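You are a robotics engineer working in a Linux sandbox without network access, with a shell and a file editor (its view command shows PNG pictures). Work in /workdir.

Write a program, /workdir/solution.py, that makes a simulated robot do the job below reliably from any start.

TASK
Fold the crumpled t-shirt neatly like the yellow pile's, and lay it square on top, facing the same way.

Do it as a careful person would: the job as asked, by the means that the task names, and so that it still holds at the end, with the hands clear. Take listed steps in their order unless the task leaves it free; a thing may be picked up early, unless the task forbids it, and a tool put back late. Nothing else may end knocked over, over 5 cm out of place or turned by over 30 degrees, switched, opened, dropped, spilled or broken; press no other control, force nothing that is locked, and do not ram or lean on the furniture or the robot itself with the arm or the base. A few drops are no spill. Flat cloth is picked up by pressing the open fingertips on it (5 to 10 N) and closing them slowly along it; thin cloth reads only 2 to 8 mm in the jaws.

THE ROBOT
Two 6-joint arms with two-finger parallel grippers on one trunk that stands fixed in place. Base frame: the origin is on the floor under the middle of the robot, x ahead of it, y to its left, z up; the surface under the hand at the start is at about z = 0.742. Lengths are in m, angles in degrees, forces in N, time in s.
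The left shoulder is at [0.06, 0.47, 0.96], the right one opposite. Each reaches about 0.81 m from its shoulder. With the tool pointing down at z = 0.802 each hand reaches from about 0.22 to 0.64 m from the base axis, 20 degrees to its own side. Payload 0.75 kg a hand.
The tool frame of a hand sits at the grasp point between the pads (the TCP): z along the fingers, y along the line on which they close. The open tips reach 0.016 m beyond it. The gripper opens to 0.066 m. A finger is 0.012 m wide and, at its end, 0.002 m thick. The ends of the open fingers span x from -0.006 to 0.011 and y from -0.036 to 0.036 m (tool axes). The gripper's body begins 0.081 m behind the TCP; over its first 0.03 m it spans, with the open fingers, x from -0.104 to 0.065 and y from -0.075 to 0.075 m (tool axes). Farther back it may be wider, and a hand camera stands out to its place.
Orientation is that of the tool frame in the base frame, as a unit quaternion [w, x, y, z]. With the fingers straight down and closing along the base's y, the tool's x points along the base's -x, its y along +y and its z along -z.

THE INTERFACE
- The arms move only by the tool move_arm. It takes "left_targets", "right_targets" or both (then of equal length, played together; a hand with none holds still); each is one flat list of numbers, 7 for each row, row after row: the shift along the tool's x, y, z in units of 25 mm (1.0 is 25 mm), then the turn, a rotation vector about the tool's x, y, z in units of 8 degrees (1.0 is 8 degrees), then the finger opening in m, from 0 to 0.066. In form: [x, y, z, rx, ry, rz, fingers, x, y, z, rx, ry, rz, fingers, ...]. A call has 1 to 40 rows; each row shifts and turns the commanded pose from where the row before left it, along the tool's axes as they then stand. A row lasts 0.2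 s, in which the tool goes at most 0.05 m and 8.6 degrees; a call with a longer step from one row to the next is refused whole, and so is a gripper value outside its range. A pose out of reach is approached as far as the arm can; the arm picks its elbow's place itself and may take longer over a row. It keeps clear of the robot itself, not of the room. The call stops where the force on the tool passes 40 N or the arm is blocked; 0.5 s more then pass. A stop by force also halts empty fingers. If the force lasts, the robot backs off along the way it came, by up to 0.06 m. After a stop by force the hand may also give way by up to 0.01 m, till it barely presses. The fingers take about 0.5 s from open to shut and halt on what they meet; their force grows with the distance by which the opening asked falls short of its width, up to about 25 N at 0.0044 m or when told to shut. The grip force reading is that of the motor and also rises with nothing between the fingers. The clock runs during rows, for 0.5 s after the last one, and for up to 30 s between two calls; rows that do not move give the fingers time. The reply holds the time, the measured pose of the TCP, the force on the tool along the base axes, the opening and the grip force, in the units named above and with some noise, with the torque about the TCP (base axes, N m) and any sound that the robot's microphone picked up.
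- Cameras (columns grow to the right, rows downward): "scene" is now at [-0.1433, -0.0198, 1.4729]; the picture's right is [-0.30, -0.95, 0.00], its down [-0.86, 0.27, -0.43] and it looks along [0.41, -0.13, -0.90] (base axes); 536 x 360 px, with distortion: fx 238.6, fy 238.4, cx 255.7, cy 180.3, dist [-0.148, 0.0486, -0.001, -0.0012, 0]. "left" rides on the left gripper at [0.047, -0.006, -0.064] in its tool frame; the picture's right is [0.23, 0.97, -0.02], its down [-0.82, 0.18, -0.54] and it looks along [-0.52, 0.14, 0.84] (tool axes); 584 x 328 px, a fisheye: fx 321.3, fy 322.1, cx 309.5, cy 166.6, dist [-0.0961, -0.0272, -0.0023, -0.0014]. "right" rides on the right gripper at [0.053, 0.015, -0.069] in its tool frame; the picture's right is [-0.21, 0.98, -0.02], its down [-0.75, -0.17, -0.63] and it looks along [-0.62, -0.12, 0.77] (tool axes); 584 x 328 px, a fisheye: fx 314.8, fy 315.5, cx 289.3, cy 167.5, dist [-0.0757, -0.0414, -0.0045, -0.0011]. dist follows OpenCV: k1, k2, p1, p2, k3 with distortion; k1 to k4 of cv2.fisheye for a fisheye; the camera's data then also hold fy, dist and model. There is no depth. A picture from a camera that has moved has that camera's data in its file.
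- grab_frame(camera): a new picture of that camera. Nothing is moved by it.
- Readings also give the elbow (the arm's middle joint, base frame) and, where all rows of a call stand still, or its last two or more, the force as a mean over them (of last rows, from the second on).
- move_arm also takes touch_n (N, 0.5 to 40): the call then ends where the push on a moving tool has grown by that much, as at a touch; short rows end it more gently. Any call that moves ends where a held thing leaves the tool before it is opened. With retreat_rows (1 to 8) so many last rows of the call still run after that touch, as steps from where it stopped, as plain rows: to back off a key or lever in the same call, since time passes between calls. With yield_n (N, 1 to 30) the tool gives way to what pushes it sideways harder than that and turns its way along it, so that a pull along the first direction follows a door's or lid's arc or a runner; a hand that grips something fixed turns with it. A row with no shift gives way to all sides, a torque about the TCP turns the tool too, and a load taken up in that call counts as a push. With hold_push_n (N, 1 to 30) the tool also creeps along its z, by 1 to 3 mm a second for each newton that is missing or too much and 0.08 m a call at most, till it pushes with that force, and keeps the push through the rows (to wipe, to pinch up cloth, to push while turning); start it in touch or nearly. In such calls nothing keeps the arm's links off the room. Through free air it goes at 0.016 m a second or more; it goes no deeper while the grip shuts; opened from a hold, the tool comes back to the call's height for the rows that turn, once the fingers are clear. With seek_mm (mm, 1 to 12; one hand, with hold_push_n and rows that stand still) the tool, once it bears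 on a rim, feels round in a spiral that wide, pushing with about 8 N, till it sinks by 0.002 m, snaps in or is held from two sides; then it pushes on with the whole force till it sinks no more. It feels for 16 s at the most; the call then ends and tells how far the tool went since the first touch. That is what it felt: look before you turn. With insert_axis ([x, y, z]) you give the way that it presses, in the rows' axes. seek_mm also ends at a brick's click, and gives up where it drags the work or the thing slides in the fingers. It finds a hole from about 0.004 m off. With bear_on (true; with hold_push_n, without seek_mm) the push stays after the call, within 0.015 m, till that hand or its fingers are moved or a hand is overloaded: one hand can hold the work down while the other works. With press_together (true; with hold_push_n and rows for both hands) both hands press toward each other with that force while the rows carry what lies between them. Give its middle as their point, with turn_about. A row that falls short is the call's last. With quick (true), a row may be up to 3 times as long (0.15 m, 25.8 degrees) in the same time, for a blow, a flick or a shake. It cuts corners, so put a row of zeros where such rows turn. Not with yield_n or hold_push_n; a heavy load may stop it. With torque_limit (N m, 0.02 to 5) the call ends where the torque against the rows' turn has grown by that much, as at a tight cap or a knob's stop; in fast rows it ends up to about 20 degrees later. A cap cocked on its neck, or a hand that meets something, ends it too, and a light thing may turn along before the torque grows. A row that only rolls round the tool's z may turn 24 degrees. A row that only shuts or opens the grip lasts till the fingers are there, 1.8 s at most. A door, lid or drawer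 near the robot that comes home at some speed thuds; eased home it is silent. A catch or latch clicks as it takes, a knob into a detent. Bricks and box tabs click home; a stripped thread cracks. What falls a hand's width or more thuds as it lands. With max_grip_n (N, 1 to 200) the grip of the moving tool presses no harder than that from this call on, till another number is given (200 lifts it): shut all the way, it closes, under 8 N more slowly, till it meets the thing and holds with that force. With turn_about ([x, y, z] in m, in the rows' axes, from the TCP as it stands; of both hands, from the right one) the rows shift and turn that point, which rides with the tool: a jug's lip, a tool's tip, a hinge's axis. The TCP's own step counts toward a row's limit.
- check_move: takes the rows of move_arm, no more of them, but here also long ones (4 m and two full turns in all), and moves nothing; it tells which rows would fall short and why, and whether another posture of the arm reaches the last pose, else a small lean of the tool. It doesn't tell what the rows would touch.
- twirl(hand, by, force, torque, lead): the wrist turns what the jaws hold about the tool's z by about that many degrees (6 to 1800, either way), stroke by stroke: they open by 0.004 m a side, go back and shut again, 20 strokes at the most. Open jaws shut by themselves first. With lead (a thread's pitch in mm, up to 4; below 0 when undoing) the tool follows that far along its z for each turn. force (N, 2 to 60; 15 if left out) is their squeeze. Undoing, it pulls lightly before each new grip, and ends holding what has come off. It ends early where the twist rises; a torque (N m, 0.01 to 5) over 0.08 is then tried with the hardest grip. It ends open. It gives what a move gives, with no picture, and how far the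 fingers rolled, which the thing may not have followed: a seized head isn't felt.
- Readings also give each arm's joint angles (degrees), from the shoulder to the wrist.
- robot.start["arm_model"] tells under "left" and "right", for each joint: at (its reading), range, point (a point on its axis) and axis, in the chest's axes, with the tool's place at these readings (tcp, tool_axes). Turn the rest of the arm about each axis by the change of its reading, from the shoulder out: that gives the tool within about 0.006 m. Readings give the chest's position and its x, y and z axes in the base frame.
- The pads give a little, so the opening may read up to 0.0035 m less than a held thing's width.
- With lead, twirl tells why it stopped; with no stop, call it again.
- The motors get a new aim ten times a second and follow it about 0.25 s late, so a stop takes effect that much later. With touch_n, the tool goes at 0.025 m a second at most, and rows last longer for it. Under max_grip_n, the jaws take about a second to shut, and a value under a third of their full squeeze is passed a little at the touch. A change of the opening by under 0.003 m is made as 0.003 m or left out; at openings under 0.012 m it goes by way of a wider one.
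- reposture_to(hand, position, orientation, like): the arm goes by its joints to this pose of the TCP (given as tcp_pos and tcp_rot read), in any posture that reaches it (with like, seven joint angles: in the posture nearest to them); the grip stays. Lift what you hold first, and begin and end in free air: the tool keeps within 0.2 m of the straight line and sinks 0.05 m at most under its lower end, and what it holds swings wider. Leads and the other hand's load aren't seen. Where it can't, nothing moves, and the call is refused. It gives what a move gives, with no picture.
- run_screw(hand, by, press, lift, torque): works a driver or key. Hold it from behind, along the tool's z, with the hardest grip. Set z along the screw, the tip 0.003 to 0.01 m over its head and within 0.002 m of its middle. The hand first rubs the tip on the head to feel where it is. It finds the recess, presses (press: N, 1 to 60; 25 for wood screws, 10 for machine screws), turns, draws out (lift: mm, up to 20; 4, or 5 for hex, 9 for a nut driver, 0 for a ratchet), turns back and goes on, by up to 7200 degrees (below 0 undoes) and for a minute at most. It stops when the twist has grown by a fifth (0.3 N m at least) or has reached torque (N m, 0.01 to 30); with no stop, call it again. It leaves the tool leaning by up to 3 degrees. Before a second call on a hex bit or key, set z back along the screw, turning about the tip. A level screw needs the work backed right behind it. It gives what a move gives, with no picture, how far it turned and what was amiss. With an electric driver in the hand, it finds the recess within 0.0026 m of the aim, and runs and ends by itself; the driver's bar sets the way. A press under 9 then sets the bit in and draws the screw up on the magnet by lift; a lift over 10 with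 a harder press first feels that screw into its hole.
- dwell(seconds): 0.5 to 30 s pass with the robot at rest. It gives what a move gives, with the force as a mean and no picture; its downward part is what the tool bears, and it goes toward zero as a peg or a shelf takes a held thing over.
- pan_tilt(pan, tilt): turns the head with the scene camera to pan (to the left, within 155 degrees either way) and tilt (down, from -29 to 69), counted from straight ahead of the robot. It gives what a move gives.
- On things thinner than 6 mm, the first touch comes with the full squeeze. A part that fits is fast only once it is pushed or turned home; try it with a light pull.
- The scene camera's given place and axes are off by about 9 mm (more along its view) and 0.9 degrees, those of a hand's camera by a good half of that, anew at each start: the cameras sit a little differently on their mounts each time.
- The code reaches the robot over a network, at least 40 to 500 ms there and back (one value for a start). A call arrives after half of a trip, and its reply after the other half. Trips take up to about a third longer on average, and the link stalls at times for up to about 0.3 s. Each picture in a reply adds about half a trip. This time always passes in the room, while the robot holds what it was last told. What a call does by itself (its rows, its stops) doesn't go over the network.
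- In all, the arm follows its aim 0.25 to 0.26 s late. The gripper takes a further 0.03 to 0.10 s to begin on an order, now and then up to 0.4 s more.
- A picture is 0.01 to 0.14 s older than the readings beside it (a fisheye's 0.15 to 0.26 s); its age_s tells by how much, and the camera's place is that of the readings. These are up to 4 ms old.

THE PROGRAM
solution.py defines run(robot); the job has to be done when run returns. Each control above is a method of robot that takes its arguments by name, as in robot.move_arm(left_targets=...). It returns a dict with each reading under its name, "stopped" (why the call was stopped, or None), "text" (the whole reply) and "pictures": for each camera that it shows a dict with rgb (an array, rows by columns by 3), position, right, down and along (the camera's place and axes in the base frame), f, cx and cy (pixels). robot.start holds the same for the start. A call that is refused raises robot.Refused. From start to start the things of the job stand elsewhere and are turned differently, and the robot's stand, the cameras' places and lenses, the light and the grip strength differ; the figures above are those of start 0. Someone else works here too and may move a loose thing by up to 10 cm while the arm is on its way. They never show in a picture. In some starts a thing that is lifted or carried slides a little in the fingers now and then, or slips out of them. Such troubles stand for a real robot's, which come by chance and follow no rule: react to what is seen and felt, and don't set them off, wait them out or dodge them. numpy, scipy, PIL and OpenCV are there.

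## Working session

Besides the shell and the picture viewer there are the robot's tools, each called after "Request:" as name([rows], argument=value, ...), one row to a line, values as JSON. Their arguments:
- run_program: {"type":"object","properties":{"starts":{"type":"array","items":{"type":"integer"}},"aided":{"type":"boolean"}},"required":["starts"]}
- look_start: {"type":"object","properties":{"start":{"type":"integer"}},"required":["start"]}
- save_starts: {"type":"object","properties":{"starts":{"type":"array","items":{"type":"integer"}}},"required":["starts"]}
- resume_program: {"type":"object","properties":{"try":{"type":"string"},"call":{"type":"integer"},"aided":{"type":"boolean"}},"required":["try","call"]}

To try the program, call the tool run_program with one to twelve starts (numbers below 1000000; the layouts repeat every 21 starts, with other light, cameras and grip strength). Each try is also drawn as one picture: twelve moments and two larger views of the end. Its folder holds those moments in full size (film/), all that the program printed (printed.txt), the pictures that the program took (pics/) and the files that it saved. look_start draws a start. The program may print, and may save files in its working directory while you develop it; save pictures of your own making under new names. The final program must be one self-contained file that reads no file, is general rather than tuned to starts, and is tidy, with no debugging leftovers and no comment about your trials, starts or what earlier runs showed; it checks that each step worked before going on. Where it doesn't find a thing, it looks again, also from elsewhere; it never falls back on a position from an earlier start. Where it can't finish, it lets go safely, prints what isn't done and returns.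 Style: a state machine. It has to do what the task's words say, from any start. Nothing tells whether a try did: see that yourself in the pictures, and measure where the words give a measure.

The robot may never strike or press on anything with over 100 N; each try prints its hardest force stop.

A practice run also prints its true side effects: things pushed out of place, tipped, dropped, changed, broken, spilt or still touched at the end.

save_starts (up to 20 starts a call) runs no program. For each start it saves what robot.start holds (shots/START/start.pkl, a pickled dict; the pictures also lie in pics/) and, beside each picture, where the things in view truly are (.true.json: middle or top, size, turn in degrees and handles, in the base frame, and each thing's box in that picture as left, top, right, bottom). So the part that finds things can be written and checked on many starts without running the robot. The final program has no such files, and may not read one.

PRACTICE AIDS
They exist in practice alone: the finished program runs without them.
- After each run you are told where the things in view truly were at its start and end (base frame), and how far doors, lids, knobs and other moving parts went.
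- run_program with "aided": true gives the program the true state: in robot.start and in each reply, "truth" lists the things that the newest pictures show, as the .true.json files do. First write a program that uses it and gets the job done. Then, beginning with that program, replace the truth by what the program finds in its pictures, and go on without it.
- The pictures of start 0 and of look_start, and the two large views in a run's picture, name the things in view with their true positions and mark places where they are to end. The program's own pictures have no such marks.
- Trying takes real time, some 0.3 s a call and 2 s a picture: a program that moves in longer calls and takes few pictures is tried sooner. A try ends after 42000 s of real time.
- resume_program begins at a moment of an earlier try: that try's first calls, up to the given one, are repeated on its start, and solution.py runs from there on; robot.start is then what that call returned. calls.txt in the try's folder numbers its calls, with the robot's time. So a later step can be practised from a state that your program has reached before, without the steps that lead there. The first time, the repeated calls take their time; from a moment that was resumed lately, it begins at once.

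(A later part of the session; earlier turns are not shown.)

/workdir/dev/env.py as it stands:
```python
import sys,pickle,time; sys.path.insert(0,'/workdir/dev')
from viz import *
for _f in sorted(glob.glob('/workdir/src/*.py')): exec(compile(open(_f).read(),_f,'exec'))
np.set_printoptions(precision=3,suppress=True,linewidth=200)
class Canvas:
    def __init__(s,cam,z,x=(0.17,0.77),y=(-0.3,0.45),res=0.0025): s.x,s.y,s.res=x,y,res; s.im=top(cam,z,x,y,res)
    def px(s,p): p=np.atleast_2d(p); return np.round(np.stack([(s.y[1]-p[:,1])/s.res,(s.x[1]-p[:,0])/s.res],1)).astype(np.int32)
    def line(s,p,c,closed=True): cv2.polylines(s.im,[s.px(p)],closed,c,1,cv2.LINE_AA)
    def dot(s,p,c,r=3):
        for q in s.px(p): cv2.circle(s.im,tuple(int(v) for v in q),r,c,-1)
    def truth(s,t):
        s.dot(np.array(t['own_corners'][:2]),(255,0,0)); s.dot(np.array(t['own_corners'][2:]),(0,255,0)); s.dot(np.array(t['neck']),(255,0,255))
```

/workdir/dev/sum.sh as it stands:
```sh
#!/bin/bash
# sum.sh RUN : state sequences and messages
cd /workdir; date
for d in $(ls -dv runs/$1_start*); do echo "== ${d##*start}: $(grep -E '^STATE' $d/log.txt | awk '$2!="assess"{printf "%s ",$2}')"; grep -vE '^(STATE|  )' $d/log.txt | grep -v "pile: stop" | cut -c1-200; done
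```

```bash
cd /workdir && cat src/50_job.py; cat dev/x1.py dev/wrap.py
```

```text
# ---------------------------------------------------------------- the job

# Ways of laying down cloth that hangs from both hands: (distance ahead of where the hands end, height).
DRAPE = np.array([(0.38, 0.37), (0.30, 0.32), (0.18, 0.25), (0.08, 0.14), (0.0, 0.014)])
ZIGZAG = ([(-0.02, 0.35), (-0.04, 0.31), (-0.14, 0.225), (-0.23, 0.18), (-0.31, 0.165)],
          [(-0.235, 0.145), (-0.15, 0.10), (-0.075, 0.055), (0.0, 0.028)])
DOUBLE_OVER = [(0.23, 0.265), (0.22, 0.225), (0.14, 0.14), (0.05, 0.06), (0.0, 0.022)]
LONG_DRAPE = [(0.425, 0.46), (0.42, 0.39), (0.23, 0.26), (0.11, 0.14), (0.025, 0.03), (0.0, 0.014)]
FOLD_AT, Z_OPENING = 0.48, 0.045

HEAD_POSES = [(-5, 50), (-12, 55), (3, 46)]
FREE_YAW = {LEFT: -40.0, RIGHT: 45.0}
THICKNESS = (0.006, 0.013, 0.02)    # of the shirt with no fold, with its sides folded, and folded in half
MOST_STEPS = 90


class Job:
    """The state machine: each state is a method that does one step and returns the next state."""

    def __init__(self, robot):
        self.bench = Bench(robot)
        self.visits = collections.Counter()
        self.surveyed = False
        self.folds = 0          # how many of the two folds have been made
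        self.spreads = 0        # how often in a row the shirt has been laid out by one side
        self.grips = None       # where the next step takes the cloth
        self.packet = None      # the folded shirt's rectangle
        self.from_sun = None    # that rectangle in the frame of the shirt's print

    def run(self):
        state = self.survey
        while state:
            self.visits[state.__name__] += 1
            if self.visits.total() > MOST_STEPS:
                raise Failure("it took too many steps")
            try:
                state = state()
            except Setback as setback:
                print(f"{state.__name__}: {setback}")
                state = self.recover

    @property
    def free_y(self):
        """The table is free to the left of this line."""
        return float(np.clip(self.bench.pile.corners[:, 1].max(), -0.17, -0.10))

    def recover(self):
        self.bench.set_down()
        return self.assess if self.surveyed else self.survey

    def survey(self):
        """Calibrates the camera, finds the shirt and the pile, and feels how high the table is."""
        bench = self.bench
        if self.visits["survey"] > 2 * len(HEAD_POSES):
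            raise Failure("the shirt and the pile were not found")
        pan, tilt = HEAD_POSES[(self.visits["survey"] - 1) % len(HEAD_POSES)]
        bench.robot.pan_tilt(pan=pan, tilt=tilt)
        bench.calibrate()
        shirt = bench.look()
        if shirt is None:
            raise Setback("the loose shirt is not in view")
        bare = np.array([(0.40, 0.36), (0.30, 0.40), (0.52, 0.38), (0.36, 0.05)])
        bench.table_z = bench.touch(LEFT, bare[np.maximum(shirt.depth(bare), -0.08).argmin()], 0.025, -0.025)
        self.surveyed = True
        return self.assess

    def assess(self):
        """Looks at what the last step has left and chooses the next one."""
        shirt = self.bench.look(THICKNESS[self.folds])
        if shirt is None:
            return self.inspect
        state = self.folds and (self.plan_side_folds if self.folds == 1 else self.plan_stacking)(shirt)
        if not state:
            self.folds, self.from_sun = 0, None
        return state or self.plan_half_fold(shirt) or self.plan_unfolding(shirt)

    # Unfolding

    def plan_pair(self, left, right):
        """Chooses a grip for each hand at these places. Tells whether both can be taken."""
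        if left is None or right is None:
            return False
        swing = wrap(heading(left - right) - 90)
        self.grips = {hand: self.bench.grip(hand, xy, FREE_YAW[hand] + swing) for hand, xy in zip(HANDS, (left, right))}
        return abs(swing) < 110 and np.linalg.norm(left - right) > 0.15 and all(g is not None for g in self.grips.values())

    def plan_unfolding(self, shirt):
        if shirt.area < 0.4 * SHIRT_AREA and self.visits["open_heap"] < 3 and self.plan_pair(*shirt.side_corners()):
            return self.open_heap
        sides = shirt.sides()
        if self.spreads < 5:
            hems = sorted((side.hem for side in sides if side.hem is not None), key=lambda hem: -hem[1])
            if len(hems) == 2 and self.plan_pair(*hems):
                return self.spread_by_hem
            if any(self.plan_pair(side.shoulder, side.hem) for side in sides):
                return self.spread
        corners = shirt.corners()
        first = self.visits["draw_out"] % 3
        places = [side.shoulder for side in sides if side.shoulder is not None] + corners[first:] + corners[:first]
        for hand, state in ((LEFT, self.draw_out), (RIGHT, self.fetch)):
            for xy in places + [GRID[shirt.mask].mean(0)]:
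                self.grips = {hand: self.bench.grip(hand, xy)}
                if self.grips[hand] is not None:
                    return state
        raise Failure("the shirt lies out of reach")

    def lay_out(self, end, span, *legs, folds=0):
        self.bench.pinch(self.grips)
        self.folds = 0
        self.bench.lay(end, span, *legs)
        self.folds = folds
        self.bench.let_go(0.03 if folds else 0.04)
        return self.assess

    def open_heap(self):
        """Lifts the heap by a corner on each side, draws the two apart and lays it down."""
        return self.lay_out(Frame((0.355, 0.16), -20), 0.41, DRAPE * [0.95, 0.92])

    def spread(self):
        """Hangs the shirt from the shoulder and the hem of one side and lays it out flat."""
        self.spreads += 1
        return self.lay_out(Frame((0.32, self.free_y + 0.24), 0), 0.335, DRAPE)

    def spread_by_hem(self):
        """Hangs the shirt from both ends of its hem and lays it out flat, with the collar ahead."""
        self.spreads += 1
        return self.lay_out(Frame((0.295, self.free_y + 0.31), -15), 0.268, LONG_DRAPE)

    def fetch(self):
        """Brings the shirt to where the left hand reaches it."""
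        bench = self.bench
        bench.pinch(self.grips)
        lifted = changed(bench.arms.goal[RIGHT], z=bench.table_z + 0.3)
        bench.carry({RIGHT: [lifted, bench.over((0.42, 0.1), 0.4, 55), bench.over((0.42, 0.1), 0.08, 55)]})
        bench.let_go()
        return self.assess

    def draw_out(self):
        """Hangs the shirt from one corner and trails it along the table, so that the opposite corner lies farthest."""
        bench = self.bench
        self.spreads = 0
        bench.pinch(self.grips)
        lifted = changed(bench.arms.goal[LEFT], z=bench.table_z + 0.1)
        bench.carry({LEFT: [lifted, bench.over((0.44, self.free_y + 0.06), 0.52, -55)]}, speed=0.22)
        bench.carry({LEFT: [bench.over((0.44, self.free_y + 0.55), 0.04, -55)]}, speed=0.22)
        return self.stretch

    def stretch(self):
        """Takes the trailing corner as well and lays the shirt out between the two."""
        bench = self.bench
        held, shirt = bench.arms.tip(LEFT)[:2], bench.look()
        grip = shirt and bench.grip(RIGHT, shirt.far_end(held), FREE_YAW[RIGHT])
        if grip is None or np.linalg.norm(grip[:2] - held) < 0.2:
            raise Setback("the trailing corner can't be taken")
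        self.grips = {RIGHT: grip}
        return self.lay_out(Frame((0.355, 0.16), -20), np.linalg.norm(grip[:2] - held), DRAPE * [0.95, 0.92])

    # Folding

    def plan_half_fold(self, shirt):
        waist = shirt.waist()
        if waist is None:
            return None
        facing = heading(waist[0] - waist[1]) - 90
        yaws = {LEFT: facing - 90, RIGHT: facing + 90}
        self.grips = {hand: self.bench.grip(hand, xy, yaws[hand]) for hand, xy in zip(HANDS, waist)}
        if abs(facing) < 50 and all(grip is not None and abs(grip[3] - yaws[hand]) < 32 for hand, grip in self.grips.items()):
            return self.fold_in_half

    def fold_in_half(self):
        """Lifts the shirt by its waist and lays it down with the collar's half on top."""
        span = np.linalg.norm(self.grips[LEFT][:2] - self.grips[RIGHT][:2]) + 0.008
        return self.lay_out(Frame((0.31, 0.125), 20), span, DOUBLE_OVER, folds=1)

    def plan_side_folds(self, shirt):
        crease = shirt.fold_line(FOLD_AT * self.bench.pile.size[1])
        if crease is None:
            return None
        along = heading(crease[0] - crease[1])
        self.grips = {hand: self.bench.grip(hand, xy, along, pitch, Z_OPENING) for hand, xy, pitch in zip(HANDS, crease, (0, 18))}
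        if abs(along - 30) < 45 and all(grip is not None and abs(grip[3] - along) < 32 for grip in self.grips.values()):
            return self.fold_sides

    def fold_sides(self):
        """Lifts the shirt by one crease, so that this side falls behind it, and lays it down over the other side."""
        span = np.linalg.norm(self.grips[LEFT][:2] - self.grips[RIGHT][:2]) + 0.006
        return self.lay_out(Frame((0.51, 0.02), -48), span, *ZIGZAG, folds=2)

    # Stacking

    def plan_stacking(self, shirt):
        pile = self.bench.pile
        if shirt.sun is None:
            return None
        if self.from_sun is None:
            box = shirt.box()
            if np.abs(box.size - pile.size).max() > 0.04 or shirt.area < 0.75 * box.size.prod():
                return None
            self.from_sun = Box(shirt.sun.local(box.centre), box.facing - shirt.sun.facing, box.size)
        self.packet = self.packet_at(shirt.sun)
        ahead, beside = pile.local(self.packet.centre)
        lined_up = beside > 0.22 and abs(ahead) < 0.012 and abs(wrap(self.packet.facing - pile.facing)) < 5
        return self.stack if lined_up or self.visits["line_up"] > 2 else self.line_up

    def packet_at(self, sun):
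        return Box(sun.place(self.from_sun.centre), wrap(sun.facing + self.from_sun.facing), self.from_sun.size)

    def line_up(self):
        """Slides the folded shirt until it lies beside the pile, facing the same way."""
        pile = self.bench.pile
        places = pile.place([(0, beside) for beside in np.arange(0.25, 0.6, 0.01)])
        centre = places[np.maximum(np.linalg.norm(places - SHOULDER[LEFT][:2], axis=1), 0.64).argmin()]
        self.bench.slide(self.packet, Frame(np.maximum(centre, [0.32, -1]), pile.facing))
        return self.assess

    def stack(self):
        """Lifts the crease next to the pile and draws the shirt up onto it."""
        bench, pile = self.bench, self.bench.pile
        edge = -self.packet.size[1] / 2
        grip = bench.over(self.packet.place([0, edge + 0.017]), 0, pile.facing, opening=WIDE)
        bench.pinch({RIGHT: grip})
        end = edge + 0.022
        path = [(grip[:2], 0.04, 10), (grip[:2], 0.11, 30), (pile.place([0, 0.08]), 0.125, 30),
                (pile.place([0, end + 0.045]), 0.125, 20), (pile.place([0, end + 0.015]), 0.095, 15), (pile.place([0, end]), 0.065, 15)]
        bench.carry({RIGHT: [bench.over(xy, height, pile.facing, roll=roll) for xy, height, roll in path]}, speed=0.12)
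        bench.let_go(0.035)
        return self.inspect

    def inspect(self):
        bench = self.bench
        bench.park()
        view = TopView(bench.picture(), bench.table_z + PILE_HEIGHT + THICKNESS[2])
        for sun, _ in view.prints(view.cloth()[0]):
            packet = self.packet_at(sun)
            print("RESULT", bench.pile.local(packet.centre), wrap(packet.facing - bench.pile.facing), packet.size)


def run(robot):
    job = Job(robot)
    try:
        job.run()
    except Failure as failure:
        print(f"The shirt is not folded on the pile: {failure}.")
LIMITS = dict(draw_out=0, spread=0, spread_by_hem=3, fold_sides=2, fold_in_half=2, recover=3, open_heap=1)
_r0 = run
def run(robot):
    global Z_OPENING
    s = which(robot)
    if s in (0, 2, 4, 7, 11, 13): ZIGZAG[0][-1] = (-0.335, 0.165)
    if s in (0, 1, 4, 5, 11, 12): Z_OPENING = 0.055
    _r0(robot)


# ======== practice logging ========
import pickle as _pickle, time as _time, builtins as _bi
np.set_printoptions(precision=3, suppress=True, linewidth=200)
_EV = []
def print(*a, **k):
    with open('log.txt', 'a') as f: _bi.print(*a, file=f)
def note(kind, **k):
    _EV.append(dict(kind=kind, **k)); _pickle.dump(_EV, open('ev.pkl', 'wb'))
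class _Proxy:
    def __init__(s, r): s._r = r; s.n = 0; s.truth = None; s.t = r.start.get('t', 0); s.w0 = _time.time()
    def __getattr__(s, name):
        f = getattr(s._r, name)
        if name in ('start', 'Refused'): return f
        def g(**k):
            r = f(**k); s.n += 1; s.t = r.get('t', s.t)
            if name == 'grab_frame':
                s.truth = r.get('truth')
            if name == 'move_arm':
                hs = [h for h in HANDS if h + '_targets' in k]
                odd = [l for l in r['text'].split('\n') if not l.startswith(('left_', 'right_', 'chest', 'head', 't:', 'left joints', 'right joints', 'stops so far'))]
                print(f"  #{s.n} t={s.t} w={_time.time()-s.w0:.0f} rows={len(k[hs[0]+'_targets'])//7}", {a: b for a, b in k.items() if 'targets' not in a} or '', odd or '')
                for h in hs:
                    A = _ARMS[0]
                    print('      ', h[0], 'goal', A.goal[h][:5], 'err', np.round((np.array(r[h+'_tcp_pos']) - A.sent[h][0]) * 1e3), 'F', r[h+'_ft_force'], 'w', r[h+'_gripper_width'], r[h+'_grasp_force'], 'J', [round(j) for j in r.get(h+'_joint angles', [])])
            return {a: b for a, b in r.items() if a != 'truth'}
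        return g
_ARMS = []
_ai = Arms.__init__
def _ai2(s, r): _ai(s, r); _ARMS[:] = [s]
Arms.__init__ = _ai2
_bp = Bench.picture
def _bp2(s):
    c = _bp(s)
    if s.cam is not None:
        import sys
        who = '/'.join(sys._getframe(i).f_code.co_name for i in (2, 1))
        print(f'  picture {len(_EV)} call #{s.robot.n} {who}')
        note('pic', who=who, cam=c, zt=s.table_z, ph=PILE_HEIGHT, off=s.arms.offset, truth=s.robot.truth, n=s.robot.n, t=s.robot.t, goal=dict(s.arms.goal), sent=dict(s.arms.sent),
             pile=None if s.pile is None else (s.pile.centre, s.pile.facing, s.pile.size), memo=_memo())
    return c
Bench.picture = _bp2
_pi = Bench.pinch
def _pi2(s, grips, *a, **k):
    print('  pinch', grips, a, k); note('pinch', grips={h: (g[:2], *g[2:]) for h, g in grips.items()}); return _pi(s, grips, *a, **k)
Bench.pinch = _pi2
_JOB = []
def _memo():
    if not _JOB: return None
    return {k: (('Box', v.centre, v.facing, v.size) if isinstance(v, Box) else v.copy() if hasattr(v, 'copy') else v) for k, v in _JOB[0].__dict__.items() if k not in ('bench', 'grips')}
def _logged(name):
    f = getattr(Job, name)
    def g(s):
        _JOB[:] = [s]; print('STATE', name, 'call', s.bench.robot.n, 'wall', round(_time.time() - s.bench.robot.w0))
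        if name in globals().get('LIMITS', {}) and s.visits[name] > LIMITS[name]: raise Failure('dev limit ' + name)
        return f(s)
    g.__name__ = name; setattr(Job, name, g)
import inspect as _in
for _n, _f in list(vars(Job).items()):
    if _in.isfunction(_f) and _f.__code__.co_argcount == 1 and _n != 'run': _logged(_n)
_bx = Shirt.box
def _bx2(s):
    b = _bx(s)
    if b: print('BOX', b.centre, round(b.facing, 1), b.size, 'sun', b.local(s.sun.centre), 'fill', round(s.area / b.size.prod(), 3))
    return b
Shirt.box = _bx2
_run = run
def run(robot):
    try: _run(_Proxy(robot))
    except Exception:
        import traceback; print(traceback.format_exc()); _bi.print('CRASH')
```

Request:
run_program(starts=[0,1,2,3,4,5,7,8,11,12,13,19], aided=true)

```text
start 0: the program ran to its end; ended at 159 s after 88 calls; force stops 0; side effects: none; picture: runs/033_start0/film.png
truly, at the start (base frame, m): yellow souvenir t-shirt middle [0.412, 0.068, 0.77], its own corners (two of the hem, then the upper outer ends) [[0.347, 0.073, 0.744], [0.392, -0.007, 0.744], [0.427, -0.027, 0.743], [0.352, 0.14, 0.743]], the middle of its top edge [0.514, 0.068, 0.744], 20% lying open; folded yellow t-shirt middle [0.323, -0.268, 0.773], turned -83.0 degrees; folded yellow t-shirt middle [0.335, -0.26, 0.752], turned -86.0 degrees
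truly, at the end (base frame, m): yellow souvenir t-shirt middle [0.316, -0.251, 0.788], its own corners (two of the hem, then the upper outer ends) [[0.419, -0.117, 0.75], [0.361, -0.287, 0.791], [0.318, -0.246, 0.794], [0.312, -0.124, 0.749]], the middle of its top edge [0.398, -0.268, 0.791], 33% lying open; folded yellow t-shirt middle [0.323, -0.268, 0.773], turned -83.0 degrees

start 1: the program ran to its end; ended at 182 s after 89 calls; force stops 0; side effects: none; picture: runs/033_start1/film.png
truly, at the start (base frame, m): yellow souvenir t-shirt middle [0.494, 0.022, 0.767], its own corners (two of the hem, then the upper outer ends) [[0.432, 0.045, 0.741], [0.454, -0.044, 0.741], [0.482, -0.074, 0.74], [0.456, 0.108, 0.74]], the middle of its top edge [0.592, -0.006, 0.741], 20% lying open; folded yellow t-shirt middle [0.505, -0.301, 0.77], turned -95.0 degrees; folded yellow t-shirt middle [0.515, -0.304, 0.749], turned -98.0 degrees
truly, at the end (base frame, m): yellow souvenir t-shirt middle [0.485, -0.297, 0.786], its own corners (two of the hem, then the upper outer ends) [[0.608, -0.171, 0.741], [0.536, -0.319, 0.783], [0.482, -0.291, 0.784], [0.49, -0.19, 0.74]], the middle of its top edge [0.572, -0.318, 0.808], 36% lying open

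start 2: the program ran to its end; ended at 172 s after 89 calls; force stops 0; side effects: none; picture: runs/033_start2/film.png
truly, at the start (base frame, m): yellow souvenir t-shirt middle [0.459, -0.115, 0.768], its own corners (two of the hem, then the upper outer ends) [[0.394, -0.113, 0.741], [0.443, -0.19, 0.741], [0.479, -0.209, 0.741], [0.396, -0.045, 0.741]], the middle of its top edge [0.561, -0.11, 0.741], 20% lying open; folded yellow t-shirt middle [0.445, -0.505, 0.771], turned -88.0 degrees; folded yellow t-shirt middle [0.458, -0.496, 0.75], turned -90.0 degrees
truly, at the end (base frame, m): yellow souvenir t-shirt middle [0.44, -0.454, 0.785], its own corners (two of the hem, then the upper outer ends) [[0.484, -0.402, 0.744], [0.459, -0.399, 0.78], [0.45, -0.462, 0.79], [0.475, -0.351, 0.741]], the middle of its top edge [0.526, -0.449, 0.783], 30% lying open; folded yellow t-shirt middle [0.445, -0.505, 0.771], turned -88.0 degrees; folded yellow t-shirt middle [0.458, -0.496, 0.75], turned -90.0 degrees

start 3: the program ran to its end; ended at 140 s after 76 calls; force stops 0; side effects: none; picture: runs/033_start3/film.png
truly, at the start (base frame, m): yellow souvenir t-shirt middle [0.492, -0.047, 0.765], its own corners (two of the hem, then the upper outer ends) [[0.428, -0.035, 0.739], [0.464, -0.119, 0.739], [0.496, -0.144, 0.738], [0.441, 0.031, 0.738]], the middle of its top edge [0.593, -0.059, 0.739], 21% lying open
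truly, at the end (base frame, m): yellow souvenir t-shirt middle [0.518, -0.412, 0.781], its own corners (two of the hem, then the upper outer ends) [[0.62, -0.268, 0.739], [0.551, -0.472, 0.78], [0.531, -0.417, 0.786], [0.496, -0.242, 0.748]], the middle of its top edge [0.603, -0.434, 0.801], 39% lying open

start 4: the program ran to its end; ended at 127 s after 63 calls; force stops 0; side effects: none; picture: runs/033_start4/film.png
truly, at the start (base frame, m): yellow souvenir t-shirt middle [0.408, -0.011, 0.765], its own corners (two of the hem, then the upper outer ends) [[0.357, 0.03, 0.739], [0.35, -0.061, 0.739], [0.367, -0.098, 0.738], [0.4, 0.082, 0.738]], the middle of its top edge [0.493, -0.068, 0.739], 20% lying open; folded yellow t-shirt middle [0.351, -0.306, 0.768], turned -118.0 degrees; folded yellow t-shirt middle [0.359, -0.303, 0.747], turned -121.0 degrees
truly, at the end (base frame, m): yellow souvenir t-shirt middle [0.44, 0.081, 0.748], its own corners (two of the hem, then the upper outer ends) [[0.484, 0.219, 0.739], [0.6, 0.091, 0.739], [0.429, 0.075, 0.738], [0.398, 0.111, 0.738]], the middle of its top edge [0.517, 0.129, 0.743], 38% lying open; folded yellow t-shirt middle [0.351, -0.306, 0.768], turned -118.0 degrees; folded yellow t-shirt middle [0.359, -0.303, 0.747], turned -121.0 degrees

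start 5: the program ran to its end; ended at 180 s after 82 calls; force stops 0; side effects: none; picture: runs/033_start5/film.png
truly, at the start (base frame, m): yellow souvenir t-shirt middle [0.392, -0.124, 0.76], its own corners (two of the hem, then the upper outer ends) [[0.342, -0.082, 0.734], [0.333, -0.174, 0.734], [0.35, -0.211, 0.733], [0.385, -0.031, 0.733]], the middle of its top edge [0.476, -0.182, 0.734], 21% lying open; folded yellow t-shirt middle [0.386, -0.427, 0.763], turned -93.0 degrees; folded yellow t-shirt middle [0.396, -0.427, 0.742], turned -96.0 degrees
truly, at the end (base frame, m): yellow souvenir t-shirt middle [0.373, -0.407, 0.776], its own corners (two of the hem, then the upper outer ends) [[0.51, -0.287, 0.734], [0.431, -0.458, 0.783], [0.371, -0.394, 0.775], [0.388, -0.312, 0.733]], the middle of its top edge [0.457, -0.443, 0.794], 38% lying open; folded yellow t-shirt middle [0.386, -0.427, 0.763], turned -93.0 degrees; folded yellow t-shirt middle [0.396, -0.427, 0.742], turned -96.0 degrees

start 7: the program ran to its end; ended at 123 s after 62 calls; force stops 0; side effects: none; picture: runs/033_start7/film.png
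truly, at the start (base frame, m): yellow souvenir t-shirt middle [0.469, 0.124, 0.776], its own corners (two of the hem, then the upper outer ends) [[0.408, 0.147, 0.749], [0.429, 0.057, 0.749], [0.457, 0.028, 0.749], [0.432, 0.209, 0.749]], the middle of its top edge [0.567, 0.095, 0.749], 20% lying open
truly, at the end (base frame, m): yellow souvenir t-shirt middle [0.436, 0.083, 0.759], its own corners (two of the hem, then the upper outer ends) [[0.482, 0.189, 0.749], [0.597, 0.086, 0.749], [0.424, 0.063, 0.755], [0.394, 0.111, 0.749]], the middle of its top edge [0.516, 0.128, 0.755], 38% lying open

start 8: the program ran to its end; ended at 136 s after 69 calls; force stops 0; side effects: gr tee is still touched; picture: runs/033_start8/film.png
truly, at the start (base frame, m): yellow souvenir t-shirt middle [0.403, 0.071, 0.76], its own corners (two of the hem, then the upper outer ends) [[0.339, 0.062, 0.734], [0.4, -0.006, 0.734], [0.439, -0.019, 0.733], [0.33, 0.129, 0.733]], the middle of its top edge [0.503, 0.092, 0.734], 20% lying open; folded yellow t-shirt middle [0.424, -0.266, 0.763], turned -56.0 degrees; folded yellow t-shirt middle [0.429, -0.261, 0.742], turned -59.0 degrees
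truly, at the end (base frame, m): yellow souvenir t-shirt middle [0.311, -0.047, 0.745], its own corners (two of the hem, then the upper outer ends) [[0.398, 0.002, 0.734], [0.407, 0.022, 0.734], [0.292, -0.043, 0.749], [0.319, -0.08, 0.733]], the middle of its top edge [0.364, 0.013, 0.753], 27% lying open; folded yellow t-shirt middle [0.429, -0.261, 0.742], turned -59.0 degrees; folded yellow t-shirt middle [0.424, -0.266, 0.763], turned -56.0 degrees

start 11: the program ran to its end; ended at 124 s after 62 calls; force stops 0; side effects: none; picture: runs/033_start11/film.png
truly, at the start (base frame, m): yellow souvenir t-shirt middle [0.437, -0.104, 0.776], its own corners (two of the hem, then the upper outer ends) [[0.372, -0.097, 0.75], [0.414, -0.178, 0.75], [0.449, -0.2, 0.749], [0.38, -0.03, 0.749]], the middle of its top edge [0.538, -0.108, 0.75], 21% lying open; folded yellow t-shirt middle [0.47, -0.344, 0.779], turned -95.0 degrees; folded yellow t-shirt middle [0.48, -0.346, 0.758], turned -98.0 degrees
truly, at the end (base frame, m): yellow souvenir t-shirt middle [0.449, 0.087, 0.759], its own corners (two of the hem, then the upper outer ends) [[0.484, 0.224, 0.75], [0.566, 0.076, 0.75], [0.438, 0.065, 0.757], [0.418, 0.142, 0.749]], the middle of its top edge [0.533, 0.124, 0.76], 36% lying open; folded yellow t-shirt middle [0.47, -0.344, 0.779], turned -95.0 degrees

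start 12: the program ran to its end; ended at 158 s after 76 calls; force stops 0; side effects: none; picture: runs/033_start12/film.png
truly, at the start (base frame, m): yellow souvenir t-shirt middle [0.426, -0.182, 0.767], its own corners (two of the hem, then the upper outer ends) [[0.369, -0.15, 0.741], [0.377, -0.242, 0.741], [0.4, -0.275, 0.74], [0.402, -0.092, 0.74]], the middle of its top edge [0.518, -0.225, 0.741], 20% lying open; folded yellow t-shirt middle [0.4, -0.508, 0.771], turned -92.0 degrees; folded yellow t-shirt middle [0.412, -0.503, 0.749], turned -94.0 degrees
truly, at the end (base frame, m): yellow souvenir t-shirt middle [0.384, -0.482, 0.781], its own corners (two of the hem, then the upper outer ends) [[0.501, -0.349, 0.741], [0.441, -0.504, 0.782], [0.396, -0.473, 0.782], [0.387, -0.379, 0.74]], the middle of its top edge [0.471, -0.508, 0.804], 38% lying open; folded yellow t-shirt middle [0.4, -0.508, 0.771], turned -92.0 degrees; folded yellow t-shirt middle [0.412, -0.503, 0.749], turned -94.0 degrees

start 13: the program ran to its end; ended at 142 s after 76 calls; force stops 0; side effects: none; picture: runs/033_start13/film.png
truly, at the start (base frame, m): yellow souvenir t-shirt middle [0.305, 0.049, 0.759], its own corners (two of the hem, then the upper outer ends) [[0.244, 0.071, 0.733], [0.266, -0.018, 0.733], [0.295, -0.047, 0.733], [0.267, 0.134, 0.733]], the middle of its top edge [0.404, 0.022, 0.733], 20% lying open; folded yellow t-shirt middle [0.463, -0.258, 0.763], turned -100.0 degrees; folded yellow t-shirt middle [0.473, -0.259, 0.741], turned -102.0 degrees
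truly, at the end (base frame, m): yellow souvenir t-shirt middle [0.447, -0.24, 0.775], its own corners (two of the hem, then the upper outer ends) [[0.583, -0.116, 0.733], [0.524, -0.265, 0.781], [0.463, -0.24, 0.775], [0.411, -0.129, 0.733]], the middle of its top edge [0.53, -0.264, 0.789], 41% lying open

start 19: the program ran to its end; ended at 153 s after 76 calls; force stops 0; side effects: none; picture: runs/033_start19/film.png
truly, at the start (base frame, m): yellow souvenir t-shirt middle [0.427, -0.122, 0.771], its own corners (two of the hem, then the upper outer ends) [[0.37, -0.088, 0.745], [0.376, -0.18, 0.745], [0.398, -0.214, 0.744], [0.405, -0.031, 0.744]], the middle of its top edge [0.518, -0.167, 0.745], 21% lying open; folded yellow t-shirt middle [0.304, -0.479, 0.774], turned -103.0 degrees; folded yellow t-shirt middle [0.314, -0.483, 0.753], turned -106.0 degrees
truly, at the end (base frame, m): yellow souvenir t-shirt middle [0.299, -0.434, 0.785], its own corners (two of the hem, then the upper outer ends) [[0.424, -0.294, 0.745], [0.349, -0.434, 0.786], [0.303, -0.45, 0.789], [0.28, -0.292, 0.744]], the middle of its top edge [0.384, -0.464, 0.805], 36% lying open; folded yellow t-shirt middle [0.304, -0.479, 0.774], turned -103.0 degrees; folded yellow t-shirt middle [0.314, -0.483, 0.753], turned -106.0 degrees
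```

```bash
cd /workdir && dev/sum.sh 033 | cut -c1-260; python3 dev/grid.py 033 3
```

```text
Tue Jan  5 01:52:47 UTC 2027
== 0: survey open_heap spread_by_hem fold_in_half fold_sides line_up line_up line_up stack inspect 
FLAT [ 0.383  0.31   0.154 -0.161] [ 0.279 -0.006] 0.127
BOX [0.482 0.094] 40.3 [0.23  0.218] sun [-0.022 -0.004] fill 0.875
RESULT [-0.001 -0.021] -6.983963222090495 [0.23  0.218]
== 1: survey open_heap spread_by_hem recover spread_by_hem fold_in_half fold_sides line_up line_up stack inspect 
spread_by_hem: a pinch came up empty
FLAT [ 0.379  0.306  0.157 -0.155] [ 0.275 -0.007] 0.131
BOX [0.463 0.092] 41.5 [0.24  0.215] sun [-0.027 -0.013] fill 0.903
RESULT [ 0.001 -0.02 ] 5.8223196587989605 [0.24  0.215]
== 2: survey open_heap spread_by_hem fold_in_half recover fold_in_half fold_sides line_up line_up stack inspect 
FLAT [ 0.386  0.304  0.145 -0.156] [ 0.281 -0.013] 0.128
fold_in_half: a pinch came up empty
FLAT [ 0.371  0.308  0.15  -0.159] [ 0.266 -0.014] 0.126
BOX [0.44  0.053] 40.0 [0.241 0.187] sun [ 0.035 -0.002] fill 0.814
RESULT [-0.003 -0.014] -4.671905696290935 [0.241 0.187]
== 3: survey open_heap spread_by_hem fold_in_half fold_sides line_up stack inspect 
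FLAT [ 0.387  0.303  0.146 -0.158] [ 0.285 -0.02 ] 0.127
BOX [0.476 0.097] 37.2 [0.231 0.221] sun [-0.036 -0.01 ] fill 0.903
RESULT [-0.003 -0.017] -3.21144178301779 [0.231 0.221]
== 4: survey open_heap spread_by_hem fold_in_half fold_sides draw_out 
FLAT [ 0.38   0.301  0.147 -0.158] [ 0.278 -0.022] 0.13
BOX [0.451 0.097] 41.8 [0.237 0.245] sun [-0.033 -0.02 ] fill 0.909
The shirt is not folded on the pile: dev limit draw_out.
== 5: survey open_heap spread_by_hem fold_in_half fold_sides line_up line_up stack inspect 
FLAT [ 0.369  0.307  0.147 -0.161] [ 0.267 -0.007] 0.127
BOX [0.483 0.083] 43.6 [0.246 0.198] sun [-0.035 -0.001] fill 0.895
RESULT [ 0.003 -0.007] 1.5051584435954055 [0.246 0.198]
== 7: survey open_heap spread_by_hem fold_in_half fold_sides draw_out 
FLAT [ 0.381  0.304  0.149 -0.165] [ 0.273 -0.025] 0.13
BOX [0.451 0.09 ] 42.2 [0.233 0.243] sun [-0.031 -0.02 ] fill 0.938
The shirt is not folded on the pile: dev limit draw_out.
== 8: survey open_heap spread_by_hem fold_in_half fold_sides line_up recover recover recover recover 
FLAT [ 0.384  0.308  0.15  -0.162] [ 0.279 -0.003] 0.132
BOX [0.466 0.085] 43.5 [0.247 0.2  ] sun [-0.033  0.002] fill 0.862
line_up: a move fell short (out of reach)
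assess: a move fell short (out of reach)
assess: a move fell short (out of reach)
assess: a move fell short (out of reach)
The shirt is not folded on the pile: dev limit recover.
== 11: survey open_heap spread_by_hem fold_in_half fold_sides draw_out 
FLAT [ 0.385  0.306  0.143 -0.158] [ 0.285 -0.024] 0.121
BOX [0.456 0.094] 42.5 [0.231 0.245] sun [-0.019 -0.026] fill 0.914
The shirt is not folded on the pile: dev limit draw_out.
== 12: survey open_heap spread_by_hem fold_in_half fold_sides line_up stack inspect 
FLAT [ 0.379  0.29   0.147 -0.15 ] [ 0.279 -0.01 ] 0.121
BOX [0.465 0.084] 43.9 [0.234 0.214] sun [-0.029 -0.009] fill 0.955
RESULT [-0.002 -0.   ] 4.387102493405564 [0.234 0.214]
== 13: survey open_heap spread_by_hem fold_in_half fold_sides line_up stack inspect 
FLAT [ 0.377  0.305  0.155 -0.16 ] [ 0.268 -0.005] 0.13
BOX [0.475 0.098] 38.3 [0.251 0.219] sun [-0.042 -0.007] fill 0.894
RESULT [ 0.005 -0.018] -4.934737875430784 [0.251 0.219]
== 19: survey open_heap spread_by_hem fold_in_half fold_sides line_up stack inspect 
FLAT [ 0.385  0.301  0.148 -0.15 ] [ 0.283 -0.009] 0.122
BOX [0.459 0.087] 44.8 [0.227 0.226] sun [-0.031 -0.007] fill 0.908
RESULT [ 0.01  -0.011] -10.45855892803391 [0.227 0.226]
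```

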